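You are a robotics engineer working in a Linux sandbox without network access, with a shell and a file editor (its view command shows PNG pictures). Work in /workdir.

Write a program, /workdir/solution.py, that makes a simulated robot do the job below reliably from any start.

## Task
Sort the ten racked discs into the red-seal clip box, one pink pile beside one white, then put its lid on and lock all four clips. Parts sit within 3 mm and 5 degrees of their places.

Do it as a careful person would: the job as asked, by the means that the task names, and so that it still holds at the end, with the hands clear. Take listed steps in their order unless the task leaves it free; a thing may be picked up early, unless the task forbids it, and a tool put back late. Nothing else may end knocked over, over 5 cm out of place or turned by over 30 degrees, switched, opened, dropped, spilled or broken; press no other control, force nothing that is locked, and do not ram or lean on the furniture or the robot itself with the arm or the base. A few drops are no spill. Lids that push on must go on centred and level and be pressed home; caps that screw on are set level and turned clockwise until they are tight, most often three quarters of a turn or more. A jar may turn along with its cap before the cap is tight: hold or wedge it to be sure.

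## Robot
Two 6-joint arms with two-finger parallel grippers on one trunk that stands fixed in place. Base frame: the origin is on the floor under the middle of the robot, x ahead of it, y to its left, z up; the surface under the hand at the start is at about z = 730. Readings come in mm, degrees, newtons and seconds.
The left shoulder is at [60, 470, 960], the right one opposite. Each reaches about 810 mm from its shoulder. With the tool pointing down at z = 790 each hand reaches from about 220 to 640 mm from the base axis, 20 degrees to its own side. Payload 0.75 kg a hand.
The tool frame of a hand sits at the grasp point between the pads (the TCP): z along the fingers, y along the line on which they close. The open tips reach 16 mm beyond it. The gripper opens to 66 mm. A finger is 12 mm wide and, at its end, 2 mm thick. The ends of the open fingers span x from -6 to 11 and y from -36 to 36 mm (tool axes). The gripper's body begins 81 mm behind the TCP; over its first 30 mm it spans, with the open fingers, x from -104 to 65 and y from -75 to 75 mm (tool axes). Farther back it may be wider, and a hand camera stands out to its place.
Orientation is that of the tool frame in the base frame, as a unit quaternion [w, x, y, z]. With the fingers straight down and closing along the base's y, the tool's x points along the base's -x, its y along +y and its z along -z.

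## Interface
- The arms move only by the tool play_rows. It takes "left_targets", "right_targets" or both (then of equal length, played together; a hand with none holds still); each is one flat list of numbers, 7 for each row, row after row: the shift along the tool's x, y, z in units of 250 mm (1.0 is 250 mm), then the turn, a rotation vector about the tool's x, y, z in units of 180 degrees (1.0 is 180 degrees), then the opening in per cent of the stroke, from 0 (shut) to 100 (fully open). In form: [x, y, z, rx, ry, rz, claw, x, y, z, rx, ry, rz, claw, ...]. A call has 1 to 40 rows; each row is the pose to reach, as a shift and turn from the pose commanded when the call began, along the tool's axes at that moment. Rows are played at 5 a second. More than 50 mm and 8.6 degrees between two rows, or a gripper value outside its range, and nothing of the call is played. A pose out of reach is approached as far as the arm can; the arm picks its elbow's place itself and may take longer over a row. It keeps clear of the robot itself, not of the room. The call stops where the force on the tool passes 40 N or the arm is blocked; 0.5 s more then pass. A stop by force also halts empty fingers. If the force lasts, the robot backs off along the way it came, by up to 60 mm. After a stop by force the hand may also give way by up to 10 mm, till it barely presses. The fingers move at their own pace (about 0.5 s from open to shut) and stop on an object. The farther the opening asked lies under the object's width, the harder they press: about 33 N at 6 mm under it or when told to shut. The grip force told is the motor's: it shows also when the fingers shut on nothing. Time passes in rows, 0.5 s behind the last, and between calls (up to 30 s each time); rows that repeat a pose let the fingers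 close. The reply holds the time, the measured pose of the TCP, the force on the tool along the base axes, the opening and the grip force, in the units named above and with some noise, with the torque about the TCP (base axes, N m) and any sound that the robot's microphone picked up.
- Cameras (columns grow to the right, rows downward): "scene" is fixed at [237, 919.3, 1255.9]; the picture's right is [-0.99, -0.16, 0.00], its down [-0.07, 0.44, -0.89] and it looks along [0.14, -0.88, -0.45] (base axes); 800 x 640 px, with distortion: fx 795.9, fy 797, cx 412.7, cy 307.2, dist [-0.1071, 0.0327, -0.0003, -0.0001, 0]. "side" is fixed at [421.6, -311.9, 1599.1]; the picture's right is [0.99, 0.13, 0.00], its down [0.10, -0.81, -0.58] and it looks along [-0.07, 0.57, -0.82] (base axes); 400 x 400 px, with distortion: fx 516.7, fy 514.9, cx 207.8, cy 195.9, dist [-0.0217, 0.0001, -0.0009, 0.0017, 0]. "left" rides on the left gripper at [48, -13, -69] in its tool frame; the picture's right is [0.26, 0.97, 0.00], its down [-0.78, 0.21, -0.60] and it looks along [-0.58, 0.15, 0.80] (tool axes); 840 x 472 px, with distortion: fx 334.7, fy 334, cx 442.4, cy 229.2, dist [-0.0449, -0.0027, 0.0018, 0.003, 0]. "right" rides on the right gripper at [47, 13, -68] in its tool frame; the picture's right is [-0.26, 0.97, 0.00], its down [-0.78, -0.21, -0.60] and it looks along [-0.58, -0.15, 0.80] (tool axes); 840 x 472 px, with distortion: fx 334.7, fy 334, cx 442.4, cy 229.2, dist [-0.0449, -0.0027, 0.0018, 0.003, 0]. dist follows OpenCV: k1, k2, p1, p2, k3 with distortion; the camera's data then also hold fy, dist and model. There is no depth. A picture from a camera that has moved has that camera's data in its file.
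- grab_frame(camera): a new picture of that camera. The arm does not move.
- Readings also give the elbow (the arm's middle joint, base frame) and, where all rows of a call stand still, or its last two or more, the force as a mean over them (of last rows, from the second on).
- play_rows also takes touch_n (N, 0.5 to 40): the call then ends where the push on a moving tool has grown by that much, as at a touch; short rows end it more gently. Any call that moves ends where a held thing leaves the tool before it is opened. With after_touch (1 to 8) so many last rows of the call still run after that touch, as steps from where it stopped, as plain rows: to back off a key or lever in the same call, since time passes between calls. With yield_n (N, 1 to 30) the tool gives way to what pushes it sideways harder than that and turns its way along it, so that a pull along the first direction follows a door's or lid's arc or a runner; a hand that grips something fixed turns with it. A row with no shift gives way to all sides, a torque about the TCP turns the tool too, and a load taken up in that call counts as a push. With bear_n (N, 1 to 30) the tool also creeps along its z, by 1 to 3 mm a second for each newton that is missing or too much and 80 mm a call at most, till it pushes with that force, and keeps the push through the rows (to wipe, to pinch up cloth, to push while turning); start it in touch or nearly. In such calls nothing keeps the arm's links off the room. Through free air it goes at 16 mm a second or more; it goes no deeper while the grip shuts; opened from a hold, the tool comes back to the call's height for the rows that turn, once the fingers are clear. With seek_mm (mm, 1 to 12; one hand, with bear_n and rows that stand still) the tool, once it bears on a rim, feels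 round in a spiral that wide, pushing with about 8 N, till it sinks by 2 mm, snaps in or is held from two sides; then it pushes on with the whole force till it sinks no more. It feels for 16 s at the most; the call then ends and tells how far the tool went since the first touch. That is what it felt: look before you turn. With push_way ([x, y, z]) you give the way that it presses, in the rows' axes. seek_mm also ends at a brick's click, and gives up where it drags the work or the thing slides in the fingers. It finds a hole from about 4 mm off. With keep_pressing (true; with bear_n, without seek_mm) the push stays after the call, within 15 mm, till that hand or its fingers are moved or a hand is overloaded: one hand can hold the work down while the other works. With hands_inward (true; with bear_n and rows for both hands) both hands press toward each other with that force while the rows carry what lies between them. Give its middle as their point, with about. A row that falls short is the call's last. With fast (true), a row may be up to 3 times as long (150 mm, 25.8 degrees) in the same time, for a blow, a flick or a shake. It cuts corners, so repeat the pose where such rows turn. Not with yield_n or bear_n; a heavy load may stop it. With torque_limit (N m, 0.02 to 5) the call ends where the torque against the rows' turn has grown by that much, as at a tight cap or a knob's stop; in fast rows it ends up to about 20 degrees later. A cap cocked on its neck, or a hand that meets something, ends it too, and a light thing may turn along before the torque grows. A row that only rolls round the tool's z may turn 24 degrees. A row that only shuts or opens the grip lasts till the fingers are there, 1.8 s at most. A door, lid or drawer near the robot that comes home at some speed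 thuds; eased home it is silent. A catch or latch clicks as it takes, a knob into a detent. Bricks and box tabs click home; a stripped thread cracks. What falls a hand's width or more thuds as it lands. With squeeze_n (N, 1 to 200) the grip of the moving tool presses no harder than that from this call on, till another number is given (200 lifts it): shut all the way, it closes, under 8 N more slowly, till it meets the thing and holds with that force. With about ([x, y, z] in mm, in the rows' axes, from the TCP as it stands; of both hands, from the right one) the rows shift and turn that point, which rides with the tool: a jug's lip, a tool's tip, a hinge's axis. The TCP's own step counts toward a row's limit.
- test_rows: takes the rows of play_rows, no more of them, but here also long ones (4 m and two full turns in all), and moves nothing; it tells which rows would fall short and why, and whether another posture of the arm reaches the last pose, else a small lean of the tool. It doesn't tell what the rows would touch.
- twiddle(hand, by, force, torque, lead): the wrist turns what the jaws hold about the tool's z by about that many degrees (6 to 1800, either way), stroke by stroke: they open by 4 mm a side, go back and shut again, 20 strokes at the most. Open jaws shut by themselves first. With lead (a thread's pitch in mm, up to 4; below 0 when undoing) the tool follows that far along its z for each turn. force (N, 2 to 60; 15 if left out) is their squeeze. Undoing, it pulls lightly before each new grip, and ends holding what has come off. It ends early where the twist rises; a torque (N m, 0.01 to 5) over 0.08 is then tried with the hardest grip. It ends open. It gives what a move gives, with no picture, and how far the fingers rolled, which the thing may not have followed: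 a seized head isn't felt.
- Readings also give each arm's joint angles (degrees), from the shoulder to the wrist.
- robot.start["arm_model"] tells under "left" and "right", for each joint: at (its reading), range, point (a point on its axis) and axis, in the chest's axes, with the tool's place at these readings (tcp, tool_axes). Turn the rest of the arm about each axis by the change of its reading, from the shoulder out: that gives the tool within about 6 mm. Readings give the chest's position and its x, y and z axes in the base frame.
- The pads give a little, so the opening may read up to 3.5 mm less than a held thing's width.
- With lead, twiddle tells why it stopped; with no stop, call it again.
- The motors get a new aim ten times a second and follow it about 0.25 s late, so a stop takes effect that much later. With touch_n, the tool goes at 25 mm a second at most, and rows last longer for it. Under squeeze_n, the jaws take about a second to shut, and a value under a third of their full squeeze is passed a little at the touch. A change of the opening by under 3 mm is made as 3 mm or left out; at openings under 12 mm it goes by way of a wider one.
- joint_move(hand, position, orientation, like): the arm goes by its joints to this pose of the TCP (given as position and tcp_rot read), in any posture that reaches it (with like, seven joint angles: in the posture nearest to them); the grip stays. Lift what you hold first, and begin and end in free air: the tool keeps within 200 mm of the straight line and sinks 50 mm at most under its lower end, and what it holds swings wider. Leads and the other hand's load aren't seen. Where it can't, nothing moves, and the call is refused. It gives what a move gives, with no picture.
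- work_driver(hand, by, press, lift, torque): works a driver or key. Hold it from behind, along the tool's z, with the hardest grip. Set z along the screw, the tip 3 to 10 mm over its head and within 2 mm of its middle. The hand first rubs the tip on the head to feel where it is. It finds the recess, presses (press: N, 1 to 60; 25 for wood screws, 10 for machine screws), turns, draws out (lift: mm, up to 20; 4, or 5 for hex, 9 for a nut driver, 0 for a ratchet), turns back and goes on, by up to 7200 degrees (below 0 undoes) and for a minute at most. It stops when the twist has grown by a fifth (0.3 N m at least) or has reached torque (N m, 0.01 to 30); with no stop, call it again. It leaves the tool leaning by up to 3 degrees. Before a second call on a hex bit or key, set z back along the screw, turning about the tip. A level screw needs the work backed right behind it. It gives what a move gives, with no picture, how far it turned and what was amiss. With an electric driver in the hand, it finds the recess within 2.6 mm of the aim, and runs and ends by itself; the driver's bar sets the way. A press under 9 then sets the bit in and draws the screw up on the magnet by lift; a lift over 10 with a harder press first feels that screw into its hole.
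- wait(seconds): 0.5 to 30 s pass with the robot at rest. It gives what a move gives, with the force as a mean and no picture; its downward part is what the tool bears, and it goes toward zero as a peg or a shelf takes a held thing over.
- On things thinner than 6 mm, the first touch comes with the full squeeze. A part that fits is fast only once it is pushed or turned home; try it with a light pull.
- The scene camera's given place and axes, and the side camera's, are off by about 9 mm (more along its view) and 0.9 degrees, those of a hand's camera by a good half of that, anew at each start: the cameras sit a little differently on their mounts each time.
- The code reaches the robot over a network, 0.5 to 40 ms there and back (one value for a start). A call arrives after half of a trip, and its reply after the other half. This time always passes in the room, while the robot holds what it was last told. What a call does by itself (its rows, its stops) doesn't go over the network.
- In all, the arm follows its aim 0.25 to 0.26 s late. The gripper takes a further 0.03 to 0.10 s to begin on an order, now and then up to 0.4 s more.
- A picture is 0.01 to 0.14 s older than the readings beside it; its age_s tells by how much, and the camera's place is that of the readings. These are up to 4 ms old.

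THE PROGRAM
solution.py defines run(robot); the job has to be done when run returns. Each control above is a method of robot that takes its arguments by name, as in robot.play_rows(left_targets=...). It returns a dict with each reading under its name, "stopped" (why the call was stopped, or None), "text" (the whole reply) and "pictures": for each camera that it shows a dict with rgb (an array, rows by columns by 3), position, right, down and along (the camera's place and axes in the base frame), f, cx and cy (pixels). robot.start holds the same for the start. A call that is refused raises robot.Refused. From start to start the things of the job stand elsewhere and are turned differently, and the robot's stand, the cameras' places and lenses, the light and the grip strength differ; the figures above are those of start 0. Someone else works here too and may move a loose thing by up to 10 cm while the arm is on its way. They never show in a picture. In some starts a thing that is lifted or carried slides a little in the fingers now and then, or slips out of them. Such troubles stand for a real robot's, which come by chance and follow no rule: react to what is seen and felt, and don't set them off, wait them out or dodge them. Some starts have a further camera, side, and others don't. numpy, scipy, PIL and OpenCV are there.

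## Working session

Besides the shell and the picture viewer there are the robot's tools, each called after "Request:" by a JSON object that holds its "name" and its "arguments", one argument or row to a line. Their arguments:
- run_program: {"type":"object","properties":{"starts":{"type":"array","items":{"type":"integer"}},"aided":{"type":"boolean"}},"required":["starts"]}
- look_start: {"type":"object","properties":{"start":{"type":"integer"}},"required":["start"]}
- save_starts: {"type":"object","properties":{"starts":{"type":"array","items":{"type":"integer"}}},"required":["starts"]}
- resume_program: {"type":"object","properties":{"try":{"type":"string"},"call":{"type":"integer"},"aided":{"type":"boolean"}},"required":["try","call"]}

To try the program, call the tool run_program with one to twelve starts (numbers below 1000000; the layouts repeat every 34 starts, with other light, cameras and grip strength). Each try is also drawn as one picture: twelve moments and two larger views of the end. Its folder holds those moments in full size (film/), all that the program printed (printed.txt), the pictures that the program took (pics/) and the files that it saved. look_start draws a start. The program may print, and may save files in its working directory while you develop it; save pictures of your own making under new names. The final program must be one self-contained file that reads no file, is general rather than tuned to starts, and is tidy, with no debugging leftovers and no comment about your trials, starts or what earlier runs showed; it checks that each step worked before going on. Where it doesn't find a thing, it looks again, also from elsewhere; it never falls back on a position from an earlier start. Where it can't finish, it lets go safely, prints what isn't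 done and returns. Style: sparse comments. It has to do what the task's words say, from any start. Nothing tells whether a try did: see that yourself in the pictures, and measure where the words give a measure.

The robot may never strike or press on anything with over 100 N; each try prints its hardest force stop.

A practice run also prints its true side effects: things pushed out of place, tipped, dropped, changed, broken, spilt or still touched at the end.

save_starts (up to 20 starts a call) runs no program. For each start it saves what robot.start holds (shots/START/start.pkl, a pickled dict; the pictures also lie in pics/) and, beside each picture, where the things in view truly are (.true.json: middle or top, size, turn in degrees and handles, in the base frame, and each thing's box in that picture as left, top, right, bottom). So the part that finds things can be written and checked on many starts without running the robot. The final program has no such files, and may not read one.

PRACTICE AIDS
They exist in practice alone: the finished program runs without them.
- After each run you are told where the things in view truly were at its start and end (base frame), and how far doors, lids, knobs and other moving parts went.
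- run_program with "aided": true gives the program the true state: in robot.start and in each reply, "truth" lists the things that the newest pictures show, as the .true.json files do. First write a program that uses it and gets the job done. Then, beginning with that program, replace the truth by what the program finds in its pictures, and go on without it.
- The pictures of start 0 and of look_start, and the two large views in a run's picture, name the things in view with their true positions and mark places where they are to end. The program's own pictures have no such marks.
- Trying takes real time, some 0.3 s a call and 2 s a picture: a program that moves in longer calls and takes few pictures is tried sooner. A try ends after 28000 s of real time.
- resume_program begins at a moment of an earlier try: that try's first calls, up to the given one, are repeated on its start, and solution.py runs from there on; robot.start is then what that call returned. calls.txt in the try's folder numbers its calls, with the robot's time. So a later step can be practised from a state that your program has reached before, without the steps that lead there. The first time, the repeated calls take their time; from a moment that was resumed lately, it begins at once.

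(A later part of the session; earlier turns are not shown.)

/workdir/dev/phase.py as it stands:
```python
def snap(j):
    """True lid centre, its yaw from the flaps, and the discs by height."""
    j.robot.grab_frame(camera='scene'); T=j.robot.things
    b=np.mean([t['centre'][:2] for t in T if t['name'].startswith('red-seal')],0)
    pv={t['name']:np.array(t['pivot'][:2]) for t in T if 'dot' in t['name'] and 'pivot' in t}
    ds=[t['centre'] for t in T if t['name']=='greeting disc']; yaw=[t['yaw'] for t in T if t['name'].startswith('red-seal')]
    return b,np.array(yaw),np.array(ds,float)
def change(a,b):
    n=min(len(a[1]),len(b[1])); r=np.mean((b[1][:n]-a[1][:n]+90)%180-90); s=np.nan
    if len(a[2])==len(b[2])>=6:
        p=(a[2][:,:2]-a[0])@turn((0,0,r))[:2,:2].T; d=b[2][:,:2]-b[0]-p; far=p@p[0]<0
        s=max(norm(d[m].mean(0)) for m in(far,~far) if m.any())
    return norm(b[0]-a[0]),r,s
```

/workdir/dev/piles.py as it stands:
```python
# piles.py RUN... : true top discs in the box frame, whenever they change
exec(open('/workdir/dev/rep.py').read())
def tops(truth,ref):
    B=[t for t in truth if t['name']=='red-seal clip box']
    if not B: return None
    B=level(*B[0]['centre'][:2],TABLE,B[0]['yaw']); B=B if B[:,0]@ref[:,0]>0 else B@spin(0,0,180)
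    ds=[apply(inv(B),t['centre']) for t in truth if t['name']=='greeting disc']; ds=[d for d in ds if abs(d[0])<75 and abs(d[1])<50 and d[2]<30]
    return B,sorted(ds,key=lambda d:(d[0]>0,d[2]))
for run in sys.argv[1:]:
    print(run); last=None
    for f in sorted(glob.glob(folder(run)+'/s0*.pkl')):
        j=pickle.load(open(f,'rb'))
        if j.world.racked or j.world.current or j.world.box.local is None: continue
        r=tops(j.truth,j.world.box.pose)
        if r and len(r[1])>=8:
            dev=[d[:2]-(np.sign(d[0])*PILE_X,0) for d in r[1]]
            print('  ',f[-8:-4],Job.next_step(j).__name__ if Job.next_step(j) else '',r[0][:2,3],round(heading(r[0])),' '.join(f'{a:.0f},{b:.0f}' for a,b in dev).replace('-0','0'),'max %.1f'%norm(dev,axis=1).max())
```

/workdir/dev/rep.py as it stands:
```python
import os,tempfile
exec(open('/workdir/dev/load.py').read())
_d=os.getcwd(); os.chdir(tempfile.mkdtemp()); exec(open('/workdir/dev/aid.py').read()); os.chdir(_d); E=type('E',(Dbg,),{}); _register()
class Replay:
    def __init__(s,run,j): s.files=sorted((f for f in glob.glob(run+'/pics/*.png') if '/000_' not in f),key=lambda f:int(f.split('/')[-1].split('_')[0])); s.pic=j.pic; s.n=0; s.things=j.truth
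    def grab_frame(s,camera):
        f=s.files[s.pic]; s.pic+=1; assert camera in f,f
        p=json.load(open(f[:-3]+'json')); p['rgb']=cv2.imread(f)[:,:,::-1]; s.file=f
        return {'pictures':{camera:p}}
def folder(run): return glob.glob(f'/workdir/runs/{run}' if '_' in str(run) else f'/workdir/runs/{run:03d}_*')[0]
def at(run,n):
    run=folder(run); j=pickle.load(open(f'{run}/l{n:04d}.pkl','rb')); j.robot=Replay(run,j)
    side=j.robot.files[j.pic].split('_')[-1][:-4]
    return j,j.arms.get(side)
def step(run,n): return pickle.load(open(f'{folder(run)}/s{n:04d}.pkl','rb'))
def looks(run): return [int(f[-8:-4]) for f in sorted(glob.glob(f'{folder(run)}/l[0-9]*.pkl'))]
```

```bash
cd /workdir; cat dev/src/30_world.py
```

```text
# ------------------------------------------------------------------- world

RESTING = np.array([1, 1, 0.01, 0.01, 0.01, 0.6])
SLIDING = {"disc": np.array([5, 0.2, 7, 0.3, 0, 0.3]), "lid": np.array([4, 4, 4, 4, 4, 3])}
FACE = np.vstack([circle(r, n) for r, n in ((8, 5), (16, 10), (23, 14), (29, 18))])


class Thing:
    """Something whose pose is tracked, relative to the base, to a tool or to another thing."""

    def __init__(self, kind):
        self.kind = kind
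        self.parent = self.local = None
        self.height = TABLE + (LID_ON_BLOCK if kind == "lid" else 0)
        self.share = self.weakest = 0.0
        self.count = self.visible = self.misses = 0
        self.tracked = True
        self.slid = np.zeros(3)

    @property
    def pose(self):
        return self.local if self.parent is None else self.parent.pose @ self.local


class Disc:
    """One of the ten discs, with the colour seen on it so far."""

    def __init__(self, rack, slot):
        self.rack, self.slot, self.seat = rack, slot, shift(0, slot, DISC_IN_RACK)
        self.red = self.weight = 0.0

    def drawn(self, height):
        """Its pose when drawn this far out of the slot, rolled toward the rack's middle so that it cannot jam."""
        roll = np.sign(self.slot) * min(0.7 + 0.4 * height, 9)
        return self.rack.pose @ shift(0, self.slot, RACK[2]) @ spin(roll, 0, 0) @ up(DISC_IN_RACK - RACK[2] + height)

    @property
    def colour(self):
        return "pink" if self.red > 0.1 * self.weight else "white"


class World:
    """A Kalman filter over the arms' errors, the cameras and the things."""

    def __init__(self, arms, scene):
        self.arms = arms
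        self.racks = [Thing("rack"), Thing("rack")]
        self.box, self.lid = Thing("box"), Thing("lid")
        self.disc = Thing("disc")
        self.piles = {"pink": Thing("disc"), "white": Thing("disc")}
        self.wall = Thing("wall")
        self.wall.local, self.wall.tracked, self.wall_score = shift(530, 0, TABLE), False, 0
        self.loose = [*self.racks, self.box, self.lid]
        self.things = [*self.loose, self.disc, *self.piles.values(), self.wall]
        self.cameras = {name: Thing("camera") for name in (*SIDES, "scene")}
        self.racked = [Disc(rack, slot) for rack in self.racks for slot in SLOTS]
        self.current = None
        self.block_pose = None
        self.block, first = {}, 0
        for key in [*arms.values(), *self.cameras.values(), *self.things]:
            self.block[key] = slice(first, first + (len(ARM_DOUBT) if isinstance(key, Arm) else 6))
            first = self.block[key].stop
        self.cover = np.zeros((first, first))
        for side, arm in arms.items():
            self.doubt(arm, ARM_DOUBT)
            self.place(self.cameras[side], arm.given_mount, np.zeros(6), arm)
        self.place(self.cameras["scene"], scene.given, (7, 7, 14, 0.8, 0.8, 0.8))

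    def doubt(self, key, sigma):
        self.cover[self.block[key], self.block[key]] += np.diag(np.square(sigma))

    def place(self, thing, local, sigma=np.zeros(6), parent=None):
        thing.local, thing.parent = local, parent
        self.cover[self.block[thing]] = self.cover[:, self.block[thing]] = 0
        self.doubt(thing, sigma)

    def travelled(self, arm, angles):
        """The part of a joint's error that varies with posture is forgotten as the joint turns."""
        keep = np.exp(-abs(angles) / 25)
        fade = np.ones(len(self.cover))
        fade[self.block[arm]][15:] = keep
        self.cover *= np.outer(fade, fade)
        self.doubt(arm, np.r_[np.zeros(15), REST_DOUBT * np.sqrt(1 - keep ** 2)])
        arm.error[15:] *= keep

    def frame(self, key, state, known):
        """The pose of a tool or thing at this state, and its change with the state."""
        if key not in known:
            block, slope = self.block[key], np.zeros((6, len(state)))
            if isinstance(key, Arm):
                T, slope[:, block] = key.locate(state[block])
            else:
                T, slope[:, block] = key.local @ twist(state[block]), np.eye(6)
                if key.parent is not None:
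                    above, moves = self.frame(key.parent, state, known)
                    T, slope = above @ T, slope + adjoint(T) @ moves
            known[key] = T, slope
        return known[key]

    def predict(self, view):
        view.pose = self.cameras[view.name].pose

    def standing(self):
        """The discs outside the box whose places are known, with their poses."""
        found = [(d, d.rack.pose @ d.seat) for d in self.racked
                 if d.rack.local is not None and d is not self.current]
        return found + [(self.current, self.disc.pose)] if self.current else found

    def drop_disc(self):
        self.current = self.disc.parent = self.disc.local = None

    def hidden(self, eye, P, thing=None):
        hidden = np.zeros(len(P), bool)
        for _, T in self.standing():
            hidden |= behind_disc(T, eye, P)
        if isinstance(self.lid.parent, Arm) and thing is not self.lid:
            hidden |= behind_lid(self.lid.pose, eye, P)
        return hidden

    def outline(self, view, thing):
        T, eye = thing.pose, view.pose[:3, 3]
        edges = OUTLINES[thing.kind](apply(inv(T), eye))
        P = apply(T, edges.points)
        hidden = self.hidden(eye, P, thing)
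        if thing.parent in self.racks:
            hidden |= P[:, 2] < TABLE + RACK[2] + 3
        return edges.only(~hidden)

    def fit(self, view, things, guess=True):
        """Fits the state to a picture, and notes for each thing how well it agrees."""
        outlines = {thing: self.outline(view, thing) for thing in things}
        outlines = {thing: edges for thing, edges in outlines.items() if len(edges.points)}
        for thing in things:
            thing.share, thing.count, thing.visible = 0.0, 0, 0

        # Each outline may also be a little off in this picture alone.
        n = len(self.cover)
        slack = [0.15 + 0.001 * norm(thing.pose[:3, 3] - view.pose[:3, 3]) for thing in outlines]
        prior = block_diag(self.cover, np.diag(np.square(np.outer(slack, (1, 1, 2, 0.7, 0.7, 0.5)).ravel())))

        def matches(state, reach):
            known, pairs = {}, []
            camera, slope = self.frame(self.cameras[view.name], state, known)
            for i, (thing, edges) in enumerate(outlines.items()):
                own = slice(n + 6 * i, n + 6 * i + 6)
                T, moves = self.frame(thing, state, known)
                match = Match(view, edges, inv(camera) @ T @ twist(state[own]), reach)
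                J = match.by_camera @ slope + match.by_thing @ moves
                J[:, own] = match.by_thing
                pairs.append((match, J))
            return pairs

        zero = np.zeros(len(prior))
        if not outlines:
            return zero, self.cover
        state, spread = gamble(matches, prior, zero) if guess else (zero, 9)
        tries = [settle(matches, prior, state, spread)]
        for _ in range(3 if spread > 10 else 0):
            if agreement(tries[-1][2])[0] > 0.85:
                break
            again = gamble(matches, prior, tries[-1][0] * RNG.integers(2))[0]
            tries.append(settle(matches, prior, again, spread))
        state, cover, pairs = max(tries, key=lambda t: agreement(t[2])[1])
        for thing, (match, _) in zip(outlines, pairs):
            thing.count, thing.visible = int(match.good.sum()), int(match.visible.sum())
            thing.share = thing.count / max(thing.visible, 1)
            thing.weakest = match.weakest(match.side)
            if thing.kind != "disc":
                # A thing that has slid along one of its sides still fits that side.
                thing.share = min(thing.share, 1.4 * match.weakest(match.side % 2))
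        return state[:n], cover[:n, :n]

    def update(self, view, things=None):
        """Takes in a picture. Things that do not lie on its edges are left out; returns the others."""
        things = [t for t in things or self.things if t.local is not None and t.tracked]
        for thing in things:
            if thing.parent is None:
                self.doubt(thing, 0.12 * RESTING)
        while things:
            state, cover = self.fit(view, things)
            bad = [t for t in things if t.share < 0.55 and t.count]
            if not bad:
                self.accept(state, cover)
                break
            things.remove(min(bad, key=lambda t: t.share))
        self.predict(view)
        return [t for t in things if t.count >= (10 if t.kind == "disc" else 16)]

    def accept(self, state, cover):
        self.cover = (cover + cover.T) / 2
        for key, block in self.block.items():
            if isinstance(key, Arm):
                key.error += state[block]
            elif key.local is not None:
                key.local = key.local @ twist(state[block])

    def read_colours(self, view, seen):
        eye, grey = view.pose[:3, 3], np.median(view.channels["red"][::4, ::4])
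        for disc, T in self.standing():
            if (self.disc if disc is self.current else disc.rack) not in seen:
                continue
            P = apply(T, FACE)
            keep = view.shows(view.pixels(P)) & ~self.hidden(eye, P) & (P[:, 2] > TABLE + RACK[2] + 6)
            if keep.sum() >= 6 and view.breadth(T) > 9:
                weight = keep.mean() * min(view.breadth(T), 40)
                disc.red += weight * np.clip(view.median("red", P[keep]) - grey, -0.05, 0.25)
                disc.weight += weight

    def follow_slide(self, view, thing):
        """Seeks a held thing that may have slid in the fingers. Returns whether it was found."""
        before = self.cover.copy()
        self.doubt(thing, SLIDING[thing.kind])
        state, cover = self.fit(view, [thing])
        found = thing.share > 0.78 and thing.count >= 15
        if thing is self.disc:
            # The box's rim can pass for the edge of a disc that sits higher, but a disc only slides downward.
            move = thing.pose[:3, :3] @ state[self.block[thing]][:3]
            found = found and norm(move) > 3.5 and move[2] < 0
        self.cover = before
        if found:
            self.accept(state, cover)
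        return found

    def find(self, view, thing, near=None, heights=None):
        """Looks for a thing all over the table, or near a pose. Returns whether it was found."""
        before, best = (thing.local, self.cover.copy(), thing.count, thing.visible), None
        heights = [thing.height] if heights is None else heights
        for T in [T for height in heights for T in candidates(view, thing.kind, height, near)]:
            if before[0] is not None and T[:, 0] @ before[0][:, 0] < 0:
                T = T @ spin(0, 0, 180)
            if any(overlap(thing.kind, T, t) for t in self.loose if t is not thing):
                continue
            askew = T[2, 3] > TABLE + BOX[2]
            self.place(thing, T, (60, 60, 2, 1.5, 1.5, 20) if askew else (60, 60, 0.3, 0.1, 0.1, 20))
            state, cover = self.fit(view, [thing], guess=False)
            enough = thing.count >= 66
            if thing.kind == "rack":
                enough = thing.count >= 52 and thing.weakest > 0.55 and self.shows_discs(view, thing, state, near is None)
            if enough and thing.share > 0.7 and (best is None or thing.count * thing.share > best[0]):
                best = (thing.count * thing.share, T, state, cover, thing.count, thing.visible)
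        if best is None:
            thing.local, self.cover, thing.count, thing.visible = before
            return False
        _, thing.local, state, cover, thing.count, thing.visible = best
        thing.height = thing.local[2, 3]
        for disc in self.racked:
            if disc.rack is thing and near is None:
                disc.red = disc.weight = 0.0
        self.accept(state, cover)
        self.predict(view)
        return True

    def shows_discs(self, view, rack, state, needed):
        """Whether the rack's discs stand out from its wood at this state. A wooden floor has none."""
        camera, T = (self.frame(key, state, {})[0] for key in (self.cameras[view.name], rack))
        T = view.pose @ inv(camera) @ T
        discs = [T @ disc.seat for disc in self.racked if disc.rack is rack]
        top = view.median("wood", apply(T, grid((-36, 36), range(-85, 86, 10), (RACK[2],))))
        faces = [view.median("wood", apply(D, FACE[FACE[:, 2] > -5])) for D in discs if view.breadth(D) > 5]
        faces = [face for face in faces if face is not None]
        return top is not None and len(faces) >= needed * min(2, len(discs)) and all(face < 0.75 * top for face in faces)

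    def find_wall(self, view):
        """Takes the wall's place from this picture if it shows there better than in any before."""
        score, T = table_edge(view, self.lid.pose)
        if score > max(self.wall_score, 4):
            # The wall shares the errors of the lid, beside which it was seen.
            wall, lid, A = self.block[self.wall], self.block[self.lid], adjoint(inv(self.lid.pose) @ T)
            self.cover[wall] = A @ self.cover[lid]
            self.cover[:, wall] = self.cover[:, lid] @ A.T
            self.wall.local, self.wall_score = T, score


def overlap(kind, T, other):
    """Whether a thing at T would lie well inside another."""
    if other.local is None or other.parent is not None or not other.tracked or T[2, 3] > TABLE + BOX[2]:
        return False
    size = {"rack": RACK[:2], "box": BOX[:2], "lid": LID}
    inner = grid((-0.7, -0.35, 0, 0.35, 0.7), (-0.7, 0, 0.7), (0,)) * (*size[kind], 1)
    return bool((abs(apply(inv(other.pose) @ T, inner)[:, :2]) < size[other.kind] - 5).all(1).any())


def candidates(view, kind, height, near=None, count=6):
    """The poses at which a thing's rectangle best fits the picture as laid out on the table."""
    cell = 2.0
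    middle, half = ((430, 110), 235) if near is None else (near[:2, 3], 125)
    axis = (np.arange(2 * half + 1) - half) * cell
    gx, gy = np.meshgrid(axis, axis)
    channel, heights, size = {"rack": ("wood", (0, RACK[2]), RACK[:2]), "box": ("light", (57.5,), (77, 49.5)),
                              "lid": ("red", (0,), (76.6, 49.3))}[kind]
    layers = []
    for z in heights:
        uv = view.pixels(np.stack([gx + middle[0], gy + middle[1], 0 * gx + height + z], -1))
        layer = cv2.GaussianBlur(sample(view.channels[channel], uv), (0, 0), 0.7)
        layers.append(np.where(view.shows(uv), layer / view.floor[channel], np.nan).astype(np.float32))
    peaks = []
    for yaw in range(0, 180, 3):
        R = about("z", yaw)[:2, :2]
        warp = np.c_[R, half - R @ (half, half)]
        maps = [cv2.warpAffine(m, warp, m.shape, flags=cv2.INTER_LINEAR | cv2.WARP_INVERSE_MAP,
                               borderValue=np.nan) for m in layers]
        eye = R.T @ (view.pose[:2, 3] - middle)
        score = 0
        for k, sign in itertools.product((0, 1), (1, -1)):
            if kind == "rack":
                low, high = (np.roll(m, 2 * sign, 1 - k) - np.roll(m, -2 * sign, 1 - k) for m in maps)
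                edge = np.where((eye[k] - (gx, gy)[k]) * sign > 0, low, high) / 6
            else:
                edge = (maps[0] - np.maximum(np.roll(maps[0], 3, 1 - k), np.roll(maps[0], -3, 1 - k))) / 2
            edge = np.nan_to_num(np.clip(edge, -0.3, 1))
            length = int(2 * (size[1 - k] - 8) / cell) | 1
            line = cv2.blur(edge, (1, length) if k == 0 else (length, 1))
            line = cv2.dilate(line, np.ones((1, 3) if k == 0 else (3, 1)))
            score = score + np.roll(line, -sign * round(size[k] / cell), 1 - k)
        for _ in range(3):
            row, col = np.unravel_index(score.argmax(), score.shape)
            peaks.append((score[row, col], *(R @ (axis[col], axis[row]) + middle), yaw))
            score[max(row - 12, 0):row + 13, max(col - 12, 0):col + 13] = -9
    kept = []
    for _, x, y, yaw in sorted(peaks, reverse=True):
        again = any(np.hypot(x - a, y - b) < 20 and abs((yaw - c + 90) % 180 - 90) < 20 for a, b, c in kept)
        if 180 < x < 720 and not again and len(kept) < count:
            kept.append((x, y, yaw))
    poses = [level(x, y, height, yaw) for x, y, yaw in kept]
    # The edge of a disc can pass for the end of its rack.
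    return poses + [T @ shift(0, y, 0) for T in poses[:2] for y in (-18, 18) if kind == "rack"]


def table_edge(view, lid):
    """How clearly the grey table meets the lighter, warmer wall behind the lid, and the frame of that edge."""
    xs, found = np.arange(42, 240, 2.0), []
    P = grid(xs, np.arange(-380, 381, 8.0), (0,))
    for yaw in np.arange(-3, 3.1, 0.5):
        T = level(*lid[:2, 3], TABLE, yaw)
        uv = view.pixels(apply(T, P)).reshape(len(xs), -1, 2)
        clear = view.shows(uv) & ~behind_lid(lid, view.pose[:3, 3], apply(T, P)).reshape(len(xs), -1)
        tint = sample(view.channels["light"], uv) + 5 * sample(view.channels["wood"], uv)
        score = (np.clip(tint[4:] - tint[:-4], -0.4, 0.4) * clear[4:] * clear[:-4]).sum(1)
        score = np.convolve(score, np.ones(3) / 3, "same")
        found.append((score.max(), T @ shift(xs[2 + score.argmax()], 0, 0)))
    return max(found, key=lambda edge: edge[0])


def flap_haze(view, lid, k, wall):
    """How much lighter than the table it is where flap k would stand out; None if the picture cannot tell."""
    F = lid @ spin(0, 0, 90 * k) @ shift(HINGE[k % 2], 0, 1)
    eye = apply(inv(F), view.pose[:3, 3])
    P = grid((7, 10, 13, 26, 29, 32), np.linspace(-0.7, 0.7, 11) * FLAP_HALF[k % 2], (0,))
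    rays = apply(F, P) - view.pose[:3, 3]
    behind = (view.pose[0, 3] + rays[:, 0] / rays[:, 2] * (TABLE - view.pose[2, 3])).reshape(6, 11)
    uv = view.pixels(apply(F, P)).reshape(6, 11, 2)
    light, wood = (sample(view.channels[name], uv) for name in ("light", "wood"))
    usable = (view.shows(uv) & (behind > TABLE_EDGE) & (behind < wall[0, 3] - 15)).all(0)
    usable &= (np.ptp(wood, axis=0) < 0.1) & (np.ptp(light[3:], axis=0) < 0.15)
    if eye[0] > 0.15 * eye[2] or usable.sum() < 5:
        return None
    return np.median((light[:3].min(0) - light[3:].mean(0))[usable])
```

```bash
cd /workdir; ls runs/111_start179/pics/*.png | sed 's/.*\///' | tail -45 | tr '\n' ' '; cat dev/mont.py dev/tile.py | head -40; sed -n 1,200p dev/src/10_vision.py
```

```text
387_left.png 389_left.png 390_scene.png 394_left.png 395_scene.png 399_left.png 400_scene.png 407_left.png 411_left.png 413_left.png 415_left.png 418_left.png 422_left.png 425_left.png 427_left.png 429_left.png 433_left.png 436_left.png 439_left.png 441_left.png 445_left.png 448_left.png 450_left.png 452_left.png 456_left.png 459_left.png 462_left.png 464_left.png 468_left.png 471_left.png 473_left.png 475_left.png 479_left.png 482_left.png 485_left.png 487_left.png 491_left.png 494_left.png 496_left.png 498_left.png 502_left.png 505_left.png 507_left.png 510_left.png 513_left.png import sys,pickle,cv2,numpy as np
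cam=sys.argv[1]; ss=[int(x) for x in sys.argv[4:]]; sc=float(sys.argv[2]); nc=int(sys.argv[3])
ims=[]
for s in ss:
    st=pickle.load(open(f'shots/{s}/start.pkl','rb'))
    im=st['pictures'][cam]['rgb'][:,:,::-1].copy()
    im=cv2.resize(im,None,fx=sc,fy=sc,interpolation=cv2.INTER_AREA)
    cv2.putText(im,str(s),(5,20),0,0.7,(0,255,255),2)
    ims.append(im)
while len(ims)%nc: ims.append(ims[0]*0)
cv2.imwrite('dev/m.png',np.vstack([np.hstack(ims[i:i+nc]) for i in range(0,len(ims),nc)]))
import sys,cv2,numpy as np
# tile.py scale ncols gamma files...
sc=float(sys.argv[1]); nc=int(sys.argv[2]); g=float(sys.argv[3]); ims=[]
for f in sys.argv[4:]:
    crop=None
    if '@' in f: f,c=f.split('@'); crop=[int(x) for x in c.split(',')]
    im=cv2.imread(f)
    if crop: im=im[crop[1]:crop[3],crop[0]:crop[2]]
    im=(255*(im/255.)**g).astype(np.uint8)
    im=cv2.resize(im,None,fx=sc,fy=sc,interpolation=cv2.INTER_AREA if sc<1 else cv2.INTER_CUBIC)
    cv2.putText(im,f.split('/')[-1][:-4],(5,15),0,0.5,(0,255,255),1); ims.append(im)
H=max(i.shape[0] for i in ims); W=max(i.shape[1] for i in ims)
ims=[cv2.copyMakeBorder(i,0,H-i.shape[0],0,W-i.shape[1],0) for i in ims]
while len(ims)%nc: ims.append(ims[0]*0)
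cv2.imwrite('/workdir/dev/m.png',np.vstack([np.hstack(ims[i:i+nc]) for i in range(0,len(ims),nc)]))


# ------------------------------------------------------------------ vision

SOFTNESS = {"light": 0.4, "red": 1.2, "wood": 1.0, "any": 0.4}


class View:
    """A picture with its lens, the channels that show the things, and a mask."""

    def __init__(self, name, picture):
        self.name = name
        self.focal = np.array([picture["f"], picture.get("fy", picture["f"])])
        self.centre = np.array([picture["cx"], picture["cy"]])
        self.dist = np.array(picture.get("dist", np.zeros(5)), float)
        axes = np.array([picture["right"], picture["down"], picture["along"]]).T
        self.given = pose(Rotation.from_matrix(axes).as_matrix(), picture["position"])
        self.pose = self.given
        self.rgb = cv2.GaussianBlur(np.asarray(picture["rgb"], np.float32), (0, 0), 0.8)
        r, g, b = cv2.split(self.rgb)
        total = r + g + b + 30
        light = np.log(total)
        red = 2 * (r - g - np.maximum(g - b, 0)) / total
        wood = 3 * (g - b) / total
        self.channels = {"light": light, "red": red, "wood": wood,
                         "any": cv2.merge([0.7 * light, red, wood])}
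        self.floor = {name: 0.012 + 2.5 * grain(self.channels[name]) for name in ("light", "red", "wood")}
        self.floor["any"] = 1.2 * self.floor["light"]
        self.clear = np.zeros(light.shape, np.uint8)
        self.clear[4:-4, 4:-4] = 1

    def project(self, P):
        """Pixels of points given in the camera's frame."""
        z = np.maximum(P[..., 2], 1)
        x, y = P[..., 0] / z, P[..., 1] / z
        r = np.minimum(x * x + y * y, 2.6)
        k1, k2, p1, p2, k3 = self.dist
        g = 1 + r * (k1 + r * (k2 + r * k3))
        uv = np.stack([x * g + 2 * p1 * x * y + p2 * (r + 2 * x * x),
                       y * g + p1 * (r + 2 * y * y) + 2 * p2 * x * y], -1)
        return np.where(P[..., 2:] > 5, uv * self.focal + self.centre, -1000)

    def pixels(self, P):
        return self.project(apply(inv(self.pose), P))

    def shows(self, uv):
        return sample(self.clear, uv, cv2.INTER_NEAREST, cv2.BORDER_CONSTANT) > 0

    def median(self, channel, P):
        """A channel's value over those of the points that are in view; None if these are too few."""
        uv = self.pixels(P)
        uv = uv[self.shows(uv)]
        return np.median(sample(self.channels[channel], uv)) if len(uv) >= 6 else None

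    def breadth(self, disc):
        """How many pixels wide the face of a disc at this pose appears."""
        eye = self.pose[:3, 3] - disc[:3, 3]
        return 2 * DISC_R * self.focal[0] * abs(eye @ disc[:3, 1]) / (eye @ eye)

    def hide(self, P, margin=3):
        """Masks the convex hull of points given in the camera's frame."""
        P = P[P[:, 2] > 5]
        if len(P) > 2:
            hull = cv2.convexHull(np.clip(self.project(P), -4000, 4000).astype(np.int32))
            cv2.fillConvexPoly(self.clear, hull, 0)
            cv2.polylines(self.clear, [hull], True, 0, 2 * margin + 1)


def grain(image):
    image = cv2.blur(image, (1, 4))
    return 1.48 * float(np.median(abs(image[::3, 2:] - image[::3, :-2])))


def sample(image, uv, how=cv2.INTER_LINEAR, border=cv2.BORDER_REPLICATE):
    grid = uv.reshape(-1, uv.shape[-2], 2).astype(np.float32)
    out = cv2.remap(image, grid, None, how, borderMode=border)
    return out.reshape(uv.shape[:-1] + image.shape[2:])


class Edges:
    """Points on an outline, with tangents and directions to the brighter side."""

    def __init__(self, channel, points, tangents, inward):
        self.channel = channel
        self.points, self.tangents, self.inward = points, tangents, inward

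    def only(self, keep):
        return Edges(self.channel, self.points[keep], self.tangents[keep], self.inward[keep])

    def moved(self, T):
        R = T[:3, :3].T
        return Edges(self.channel, apply(T, self.points), self.tangents @ R, self.inward @ R)


class Match:
    """Edge strength across an outline, as seen with the thing at T in the camera's frame."""

    def __init__(self, view, edges, T, reach):
        seen = edges.moved(T)
        uv = view.project(seen.points)
        along = unit(view.project(seen.points + 0.1 * seen.tangents) - uv)
        normal = along[:, ::-1] * (-1, 1)
        normal *= np.sign(((view.project(seen.points + 0.1 * seen.inward) - uv) * normal).sum(1))[:, None]
        self.visible = view.shows(uv)
        scale = view.focal[0] / max(np.median(seen.points[:, 2]), 60)
        reach = max(reach, round(1.2 * scale))
        self.offsets = np.arange(-reach, reach + 0.1, 0.5)
        k = int(np.clip(round(2 * SOFTNESS[edges.channel] * scale), 2, 5))
        line = uv[:, None] + np.arange(-2 * reach - k, 2 * reach + k + 1)[:, None] * normal[:, None] / 2
        profile = sum(sample(view.channels[edges.channel], line + t * along[:, None])
                      for t in (-1.5, 0, 1.5)) / 3
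        step = (profile[:, 2 * k:] - profile[:, :-2 * k]) / view.floor[edges.channel]
        self.strength = (norm(step, axis=2) if step.ndim == 3 else step) * view.shows(line[:, k:-k])
        slope = np.stack([((view.project(seen.points + 0.01 * e) - uv) * normal).sum(1) / 0.01
                          for e in np.eye(3)], 1)
        own = slope @ T[:3, :3]
        self.by_camera = -np.c_[slope, np.radians(np.cross(seen.points, slope))]
        self.by_thing = np.c_[own, np.radians(np.cross(edges.points, own))]

        a, b, c = self.strength[:, :-2], self.strength[:, 1:-1], self.strength[:, 2:]
        peaks = np.where((b >= a) & (b >= c) & (b > 1), b * np.exp(-0.5 * (self.offsets[1:-1] / reach) ** 2), 0)
        i = peaks.argmax(1)
        a, b, c = (v[np.arange(len(i)), i] for v in (a, b, c))
        self.error = self.offsets[i + 1] + 0.5 * np.clip(0.5 * (a - c) / np.minimum(a - 2 * b + c, -1e-6), -1, 1)
        self.found = self.visible & peaks.any(1)
        self.weight = self.found * np.clip(b / 2.5, 0, 1) / (1 + (3 * self.error / reach) ** 2) ** 2
        self.good = self.found & (abs(self.error) < max(0.7 + 0.25 * k, 0.9 * scale))
        self.side = np.rint(np.arctan2(edges.tangents[:, 1], edges.tangents[:, 0]) / (np.pi / 2)) % 4
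        self.normal = normal

    def weakest(self, groups):
        """The least share of good points among the groups that are well in view."""
        parts = [self.good[self.visible & (groups == group)] for group in set(groups)]
        return min((part.mean() for part in parts if len(part) >= 10), default=1.0)


def settle(matches, prior, start=None, spread=0.0):
    """Fits a state with covariance prior to the edges that matches(state, reach) yields.

    matches gives (Match, Jacobian) pairs. Returns the state, its covariance and the last pairs.
    """
    n = len(prior)
    state = np.zeros(n) if start is None else start
    root = np.linalg.cholesky(prior + 1e-9 * np.eye(n))
    for reach in (6, 4, 3, 2, 2) if spread < 6 else (9, 6, 4, 3, 2, 2):
        pairs = matches(state, reach)
        J = np.vstack([j for _, j in pairs]) @ root
        w = np.concatenate([m.weight for m, _ in pairs])
        e = np.concatenate([m.error for m, _ in pairs])
        white = np.linalg.solve(root, state)
        cover = inv(np.eye(n) + J.T @ (J * w[:, None]))
        state = state + root @ cover @ (J.T @ (w * e) - white)
    return state, root @ cover @ root.T, matches(state, 2)


def gamble(matches, prior, state, most=60):
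    """Draws states from the prior and homes in on the one whose edges lie best on the picture's."""
    root = np.linalg.cholesky(prior + 1e-9 * np.eye(len(prior)))
    pairs = matches(state, 2)
    J = np.vstack([j[m.visible] for m, j in pairs]) @ root
    if len(J) < 8:
        return state, 0.0
    _, size, axes = np.linalg.svd(J / np.sqrt(len(J)), full_matrices=False)
    spread = norm(size)
    if spread < 1.2:
        return state, spread
    reach = int(min(most, 4 * spread + 3))
    pairs = matches(state, reach)
    merit = np.clip(np.vstack([m.strength[m.visible] for m, _ in pairs]) / 3, 0, 1)
    thin = slice(None, None, max(1, len(J) // 200))
    merit, J = merit[thin], J[thin]
    axes, size = axes[size > 0.4], size[size > 0.4]
    J, home = J @ axes.T, axes @ np.linalg.solve(root, state)
    rows = np.arange(len(J))
    best, width = np.zeros((1, len(axes))), 1.3 * size
    for blur in (9, 5, 3, 1.5, 0.7):
        blur = min(blur, spread / 2)
        wide = maximum_filter1d(merit, int(2 * blur) * 2 + 1, axis=1)
        wide = np.pad(wide - wide.mean(1, keepdims=True), ((0, 0), (1, 1)))
        draws = best[RNG.integers(len(best), size=4000 if spread > 6 else 800)]
        draws = np.vstack([best, draws + RNG.normal(size=draws.shape) * width / size])
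        index = np.clip(np.rint(2 * (draws @ J.T + reach)) + 1, 0, wide.shape[1] - 1).astype(int)
        score = wide[rows, index].sum(1) - 0.5 * ((draws + home) ** 2).sum(1)
        best, width = draws[np.argsort(-score)[:25]], np.minimum(size, 0.6 * blur)
    return state + root @ axes.T @ best[0], spread


def agreement(pairs):
    """The share of the visible outline that lies on edges, and how many of its points do."""
    good = sum(int(m.good.sum()) for m, _ in pairs)
    return good / max(1, sum(int(m.visible.sum()) for m, _ in pairs)), good


# ---------------------------------------------------------------- outlines

def ring(hx, hy, radius):
    points, normals = [], []
    for k in range(4):
        a, b = (hx, hy) if k % 2 == 0 else (hy, hx)
        R = turn((0, 0, 90 * k))
```

```bash
cd /workdir; P=runs/111_start179/pics; python3 dev/tile.py 0.7 2 0.7 $P/411_left.png $P/413_left.png $P/415_left.png $P/418_left.png $P/422_left.png $P/425_left.png $P/427_left.png $P/429_left.png
```

```text
(no output)
```

View /workdir/dev/m.png

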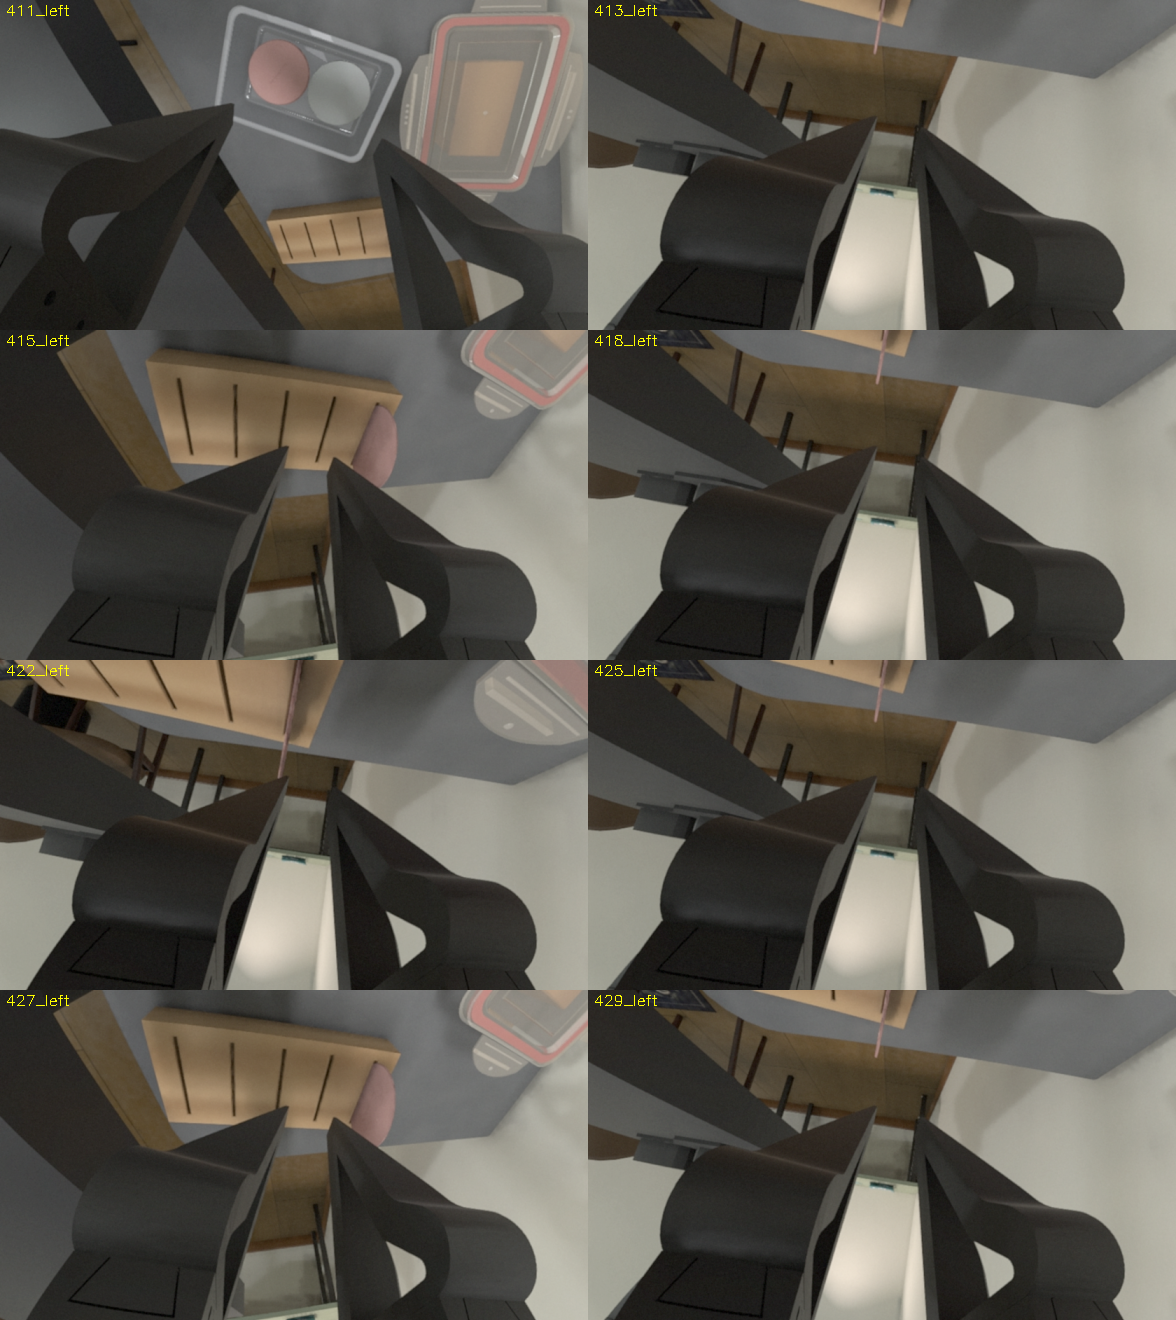

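```bash
cd /workdir; for f in p9 p10 p11 p12; do echo "--- $f"; grep -n "VS=\|VARI\|if V\|V==\|V\[" dev/$f.py | cut -c1-220 | head -22; done; grep -l squeeze_n dev/*.py dev/old/* dev/src_bak*/* 2>/dev/null
```

```text
--- p9
--- p10
22:        if V=='now':
24:        if V=='open': j.push(arm,[arm.command]*2+[half]+free[1:],[min(o+10,66)]*6)
25:        if V=='both': j.push(arm,[half]+free[1:],[min(o+10,66)]*4)
26:        if V=='out':
60:VS=['now','open','both','out']; VISITS=36
--- p11
--- p12
57:VS=[(0,0,0,-48,18),(15,0,0,-48,18),(0,10,0,-48,18),(0,0,8,-48,18),(15,-10,5,-48,18),(0,0,0,-28,18)]; VISITS=24
dev/e19.py
```

```bash
cd /workdir; timeout 280 python3 dev/cliptab.py 96 103 104; for s in 178 180 181 185; do echo $s; ls runs/111_start$s/pics/*.png | sed 's/.*\///;s/.png//' | tail -32 | tr '\n' ' '; echo; done
```

```text
104_175 #558 l k1 [-48   0  90   0] extra1 o46.7 move[-6.6 -1.1  5. ] slip20.3 
104_164 #571 l k1 [-48   0 -90   0] extra7 o51.5 move[-7.9  1.   0. ] slip10.2 STOP
096_157 #557 l k3 [-48   0  90   0] extra0 o49.7 move[ -8.6 -11.   21. ] slip8.1 
096_156 #575 l k3 [-48   0 -90   0] extra0 o51.7 move[-9.6 -2.4  9. ] slip5.1 
104_170 #608 l k3 [-48   0 -90   0] extra0 o49.9 move[ -9.7 -10.1  13. ] slip3.9 
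096_161 #535 l k2 [-48   0 -90   0] extra0 o50.4 move[-7.1 -9.9  9. ] slip3.4 
104_172 #769 l k2 [-48   0 -90  40] extra2 o48.4 move[0. 0. 0.] slip2.8 STOP
104_172 #756 l k3 [-48   0 -90 -20] extra0 o49.8 move[-2.6  3.4  1. ] slip2.3 
104_165 #603 l k1 [-48   0  90   0] extra1 o43.6 move[ 10.4 -10.6   0. ] slip2.2 
096_153 #530 l k2 [-48   0  90   0] extra1 o49.3 move[-2.   0.2  0. ] slip2.2 
096_157 #600 l k2 [-48.   -6.7  90.    0. ] extra-2 o49.1 move[ 5.5 -9.3 -1. ] slip2.0 
104_171 #585 r k1 [-48   0 -90   0] extra0 o48.9 move[ 9.1 17.4  0. ] slip2.0 
096_153 #543 l k1 [-48   0  90   0] extra0 o50.2 move[-2.   0.2  0. ] slip2.0 
096_153 #566 l k3 [-48   0 -90   0] extra0 o50.9 move[-2.9  1.3  0. ] slip2.0 
99 [((0, -2), 3), ((0, 0), 32), ((0, 1), 5), ((0, 2), 2), ((0, 3), 3), ((0, 4), 2), ((0, 5), 1), ((0, 7), 1), ((0, 8), 1), ((0, 9), 1), ((1, -2), 1), ((1, 0), 39), ((1, 1), 5), ((1, 5), 1), ((1, 7), 2)]
[37.2 46.5 48.7 49.6 50.1 50.8 51.7]
178
548_right 550_right 552_right 553_scene 556_right 562_right 564_right 566_right 569_right 575_right 577_right 580_right 585_right 587_right 589_right 591_right 594_right 599_right 602_right 606_right 613_right 616_left 620_left 628_left 630_left 633_left 639_left 641_left 643_left 645_left 647_left 650_left 
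180
516_left 519_left 521_left 522_scene 525_left 533_left 535_left 537_left 541_left 548_left 550_left 552_left 557_left 559_left 561_left 563_left 565_left 573_left 575_left 578_left 583_left 585_left 588_left 596_left 598_left 602_left 610_left 612_left 614_left 617_left 619_left 622_left 
181
550_right 552_right 554_right 555_scene 559_right 565_right 567_right 569_right 572_right 582_right 584_right 587_left 592_left 594_left 596_left 598_left 602_left 610_left 612_left 615_left 621_left 624_left 626_left 633_left 636_right 640_right 648_right 650_right 652_right 654_right 656_right 658_right 
185
513_left 515_left 517_left 518_scene 522_left 529_left 531_left 533_left 536_left 544_left 546_left 548_left 550_left 557_left 559_left 561_left 566_left 571_left 573_left 576_left 580_left 583_left 587_left 591_left 593_left 597_left 605_left 607_left 609_left 611_left 613_left 616_left 
```

```bash
cd /workdir; grep -n squeeze_n dev/e19.py | cut -c1-200; sed -n 12,34p dev/p10.py | cut -c1-220; echo; sed -n 1,40p dev/p11.py | cut -c1-220; P=runs/111_start180/pics; Q=runs/111_start185/pics; python3 dev/tile.py 0.45 4 0.8 $P/{533,548,561,573,578,583,588,596,602,610,614,622}_left.png $Q/{529,544,557,566,571,576,580,587,591,597,605,616}_left.png
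```

```text
16:        self.push(arm, commands + commands[-1:] * 3, [*widths, *widths[-1] - np.array([3, 6, 6])],squeeze_n=200); note('main')
25:            for n in (20,10,3): self.push(arm,[arm.command],[arm.asked],squeeze_n=n)
46:                j.send(arm,[arm.command],[width],squeeze_n=200)
    def cycle(j,arm,k,plan,V):
        L=j.world.lid.pose; outward=(L@spin(0,0,90*k))[:3,0]
        def stage(outer,inner,press,height=0):
            grip,width=straddle(k,outer,inner,*plan[1:])
            return arm.bearing(up(height)@L@grip,-press*(Z+(12-outer[0])/90*outward)),width
        st=[stage(FLAP_ARC[0],plan[0],p,h) for p,h in ((0,16),(0,7),(14,0),(18,0))]
        c,w=zip(*st,*(stage(o,plan[0],20) for o in FLAP_ARC[1:]))
        j.push(arm,c+c[-1:]*2,[*w,*w[-1]-np.array([3,6])])
        g=j.robot.reply[arm.side+'_grasp_force']; o=arm.opening
        free=[arm.bearing(T,0*Z) for T in (arm.pose,*[arm.pose@up(-b) for b in (10,25,35)])]; half=0.4*arm.command+0.6*free[0]
        if V=='now':
            j.push(arm,[arm.command],[max(o-1.2,arm.asked)]); j.lift_off(arm,[arm.pose@up(-b) for b in (10,25,35)])
        if V=='open': j.push(arm,[arm.command]*2+[half]+free[1:],[min(o+10,66)]*6)
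        if V=='both': j.push(arm,[half]+free[1:],[min(o+10,66)]*4)
        if V=='out':
            T=shift(*5*outward)@arm.pose; free=[arm.bearing(T@up(-b),0*Z) for b in (0,10,25,35)]; c=arm.bearing(T,-20*Z)
            j.push(arm,[c,c,0.4*c+0.6*free[0]]+free[1:],[min(o+10,66)]*6)
        return g
def probe(robot):
    j=P(Proxy(robot)); w=j.world; res={}
    def go(f):
        try: f()
        except Trouble as e: log('TROUBLE',e); j.withdraw()

CASES=[('104_start175',558,564,569),('096_start157',557,563,567),('096_start156',575,579,582),('104_start170',608,612,615),('096_start161',535,540,544)]
def show(j,k,what,F0=[]):
    r=j.robot; rep=r.reply; r.grab_frame(camera='scene'); T=list(r.things); r.grab_frame(camera=j.last.side); T+=[t for t in r.things if t['name'] not in [u['name'] for u in T]]
    B=[t for t in T if t['name']=='red-seal clip box'][0]; F=level(*B['centre'],B['yaw']); F=F if F[:,0]@j.world.lid.pose[:,0]>0 else F@spin(0,0,180)
    ds=sorted((p for p in (apply(inv(F),t['centre']) for t in T if t['name']=='greeting disc') if abs(p[0])<70 and abs(p[1])<45),key=lambda p:(p[0]>0,p[2]))
    a=j.last; r.reply=rep; a.read(rep); K=j.world.lid.pose@spin(0,0,90*k)@shift(HINGE[k%2],0,0); G=inv(K)@a.pose
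    tips=sorted((apply(G,TIP+s*a.opening/2*Y) for s in(1,-1)),key=lambda p:p[0])
    print(what,B['centre'],B['yaw'],B['tilt'],f"o{a.opening:.1f} g{rep[a.side+'_grasp_force']:.0f} f{a.force@K[:3,:3]} tq{100*np.array(rep[a.side+'_torque'])@K[:3,:3]} yaw{np.degrees(np.arctan(G[1,1]/G[0,1])):.1f} in{tip
def probe(robot):
    t=robot.start['time_s']; c=[]
    for run_,n,l,call in CASES:
        T={int(x.split()[0]):float(x.split()[1]) for x in open(f'/workdir/runs/{run_}/calls.txt') if x[0].isdigit()}
        c.append((min(abs(T[i]-t) for i in(call,call+1,call-1)),run_,n,l))
    _,run_,n,l=min(c); j0=revive(robot,f'/workdir/runs/{run_}/s{n:04d}.pkl'); _,arm,k,plan=min(j0.plan_clips(),key=lambda c:c[0])
    j=revive(robot,f'/workdir/runs/{run_}/l{l:04d}.pkl'); arm=j.last; B=[t for t in j.truth if t['name']=='red-seal clip box'][0]; print(run_,k,plan,'before',B['centre'],B['yaw'])
    show(j,k,'now')
    L=j.world.lid.pose; outward=(L@spin(0,0,90*k))[:3,0]
    grip,width=straddle(k,FLAP_ARC[-1],*plan); arm.command=arm.bearing(L@grip,-20*(Z+11/90*outward)); arm.asked=width-6
    j.push(arm,[arm.command],[max(arm.opening-1.2,arm.asked)]); show(j,k,'relaxed')
    j.lift_off(arm,[arm.pose@up(-b) for b in (10,25,45)]); show(j,k,'lifted')
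def run(robot):
    guarded(lambda:probe(robot))
```

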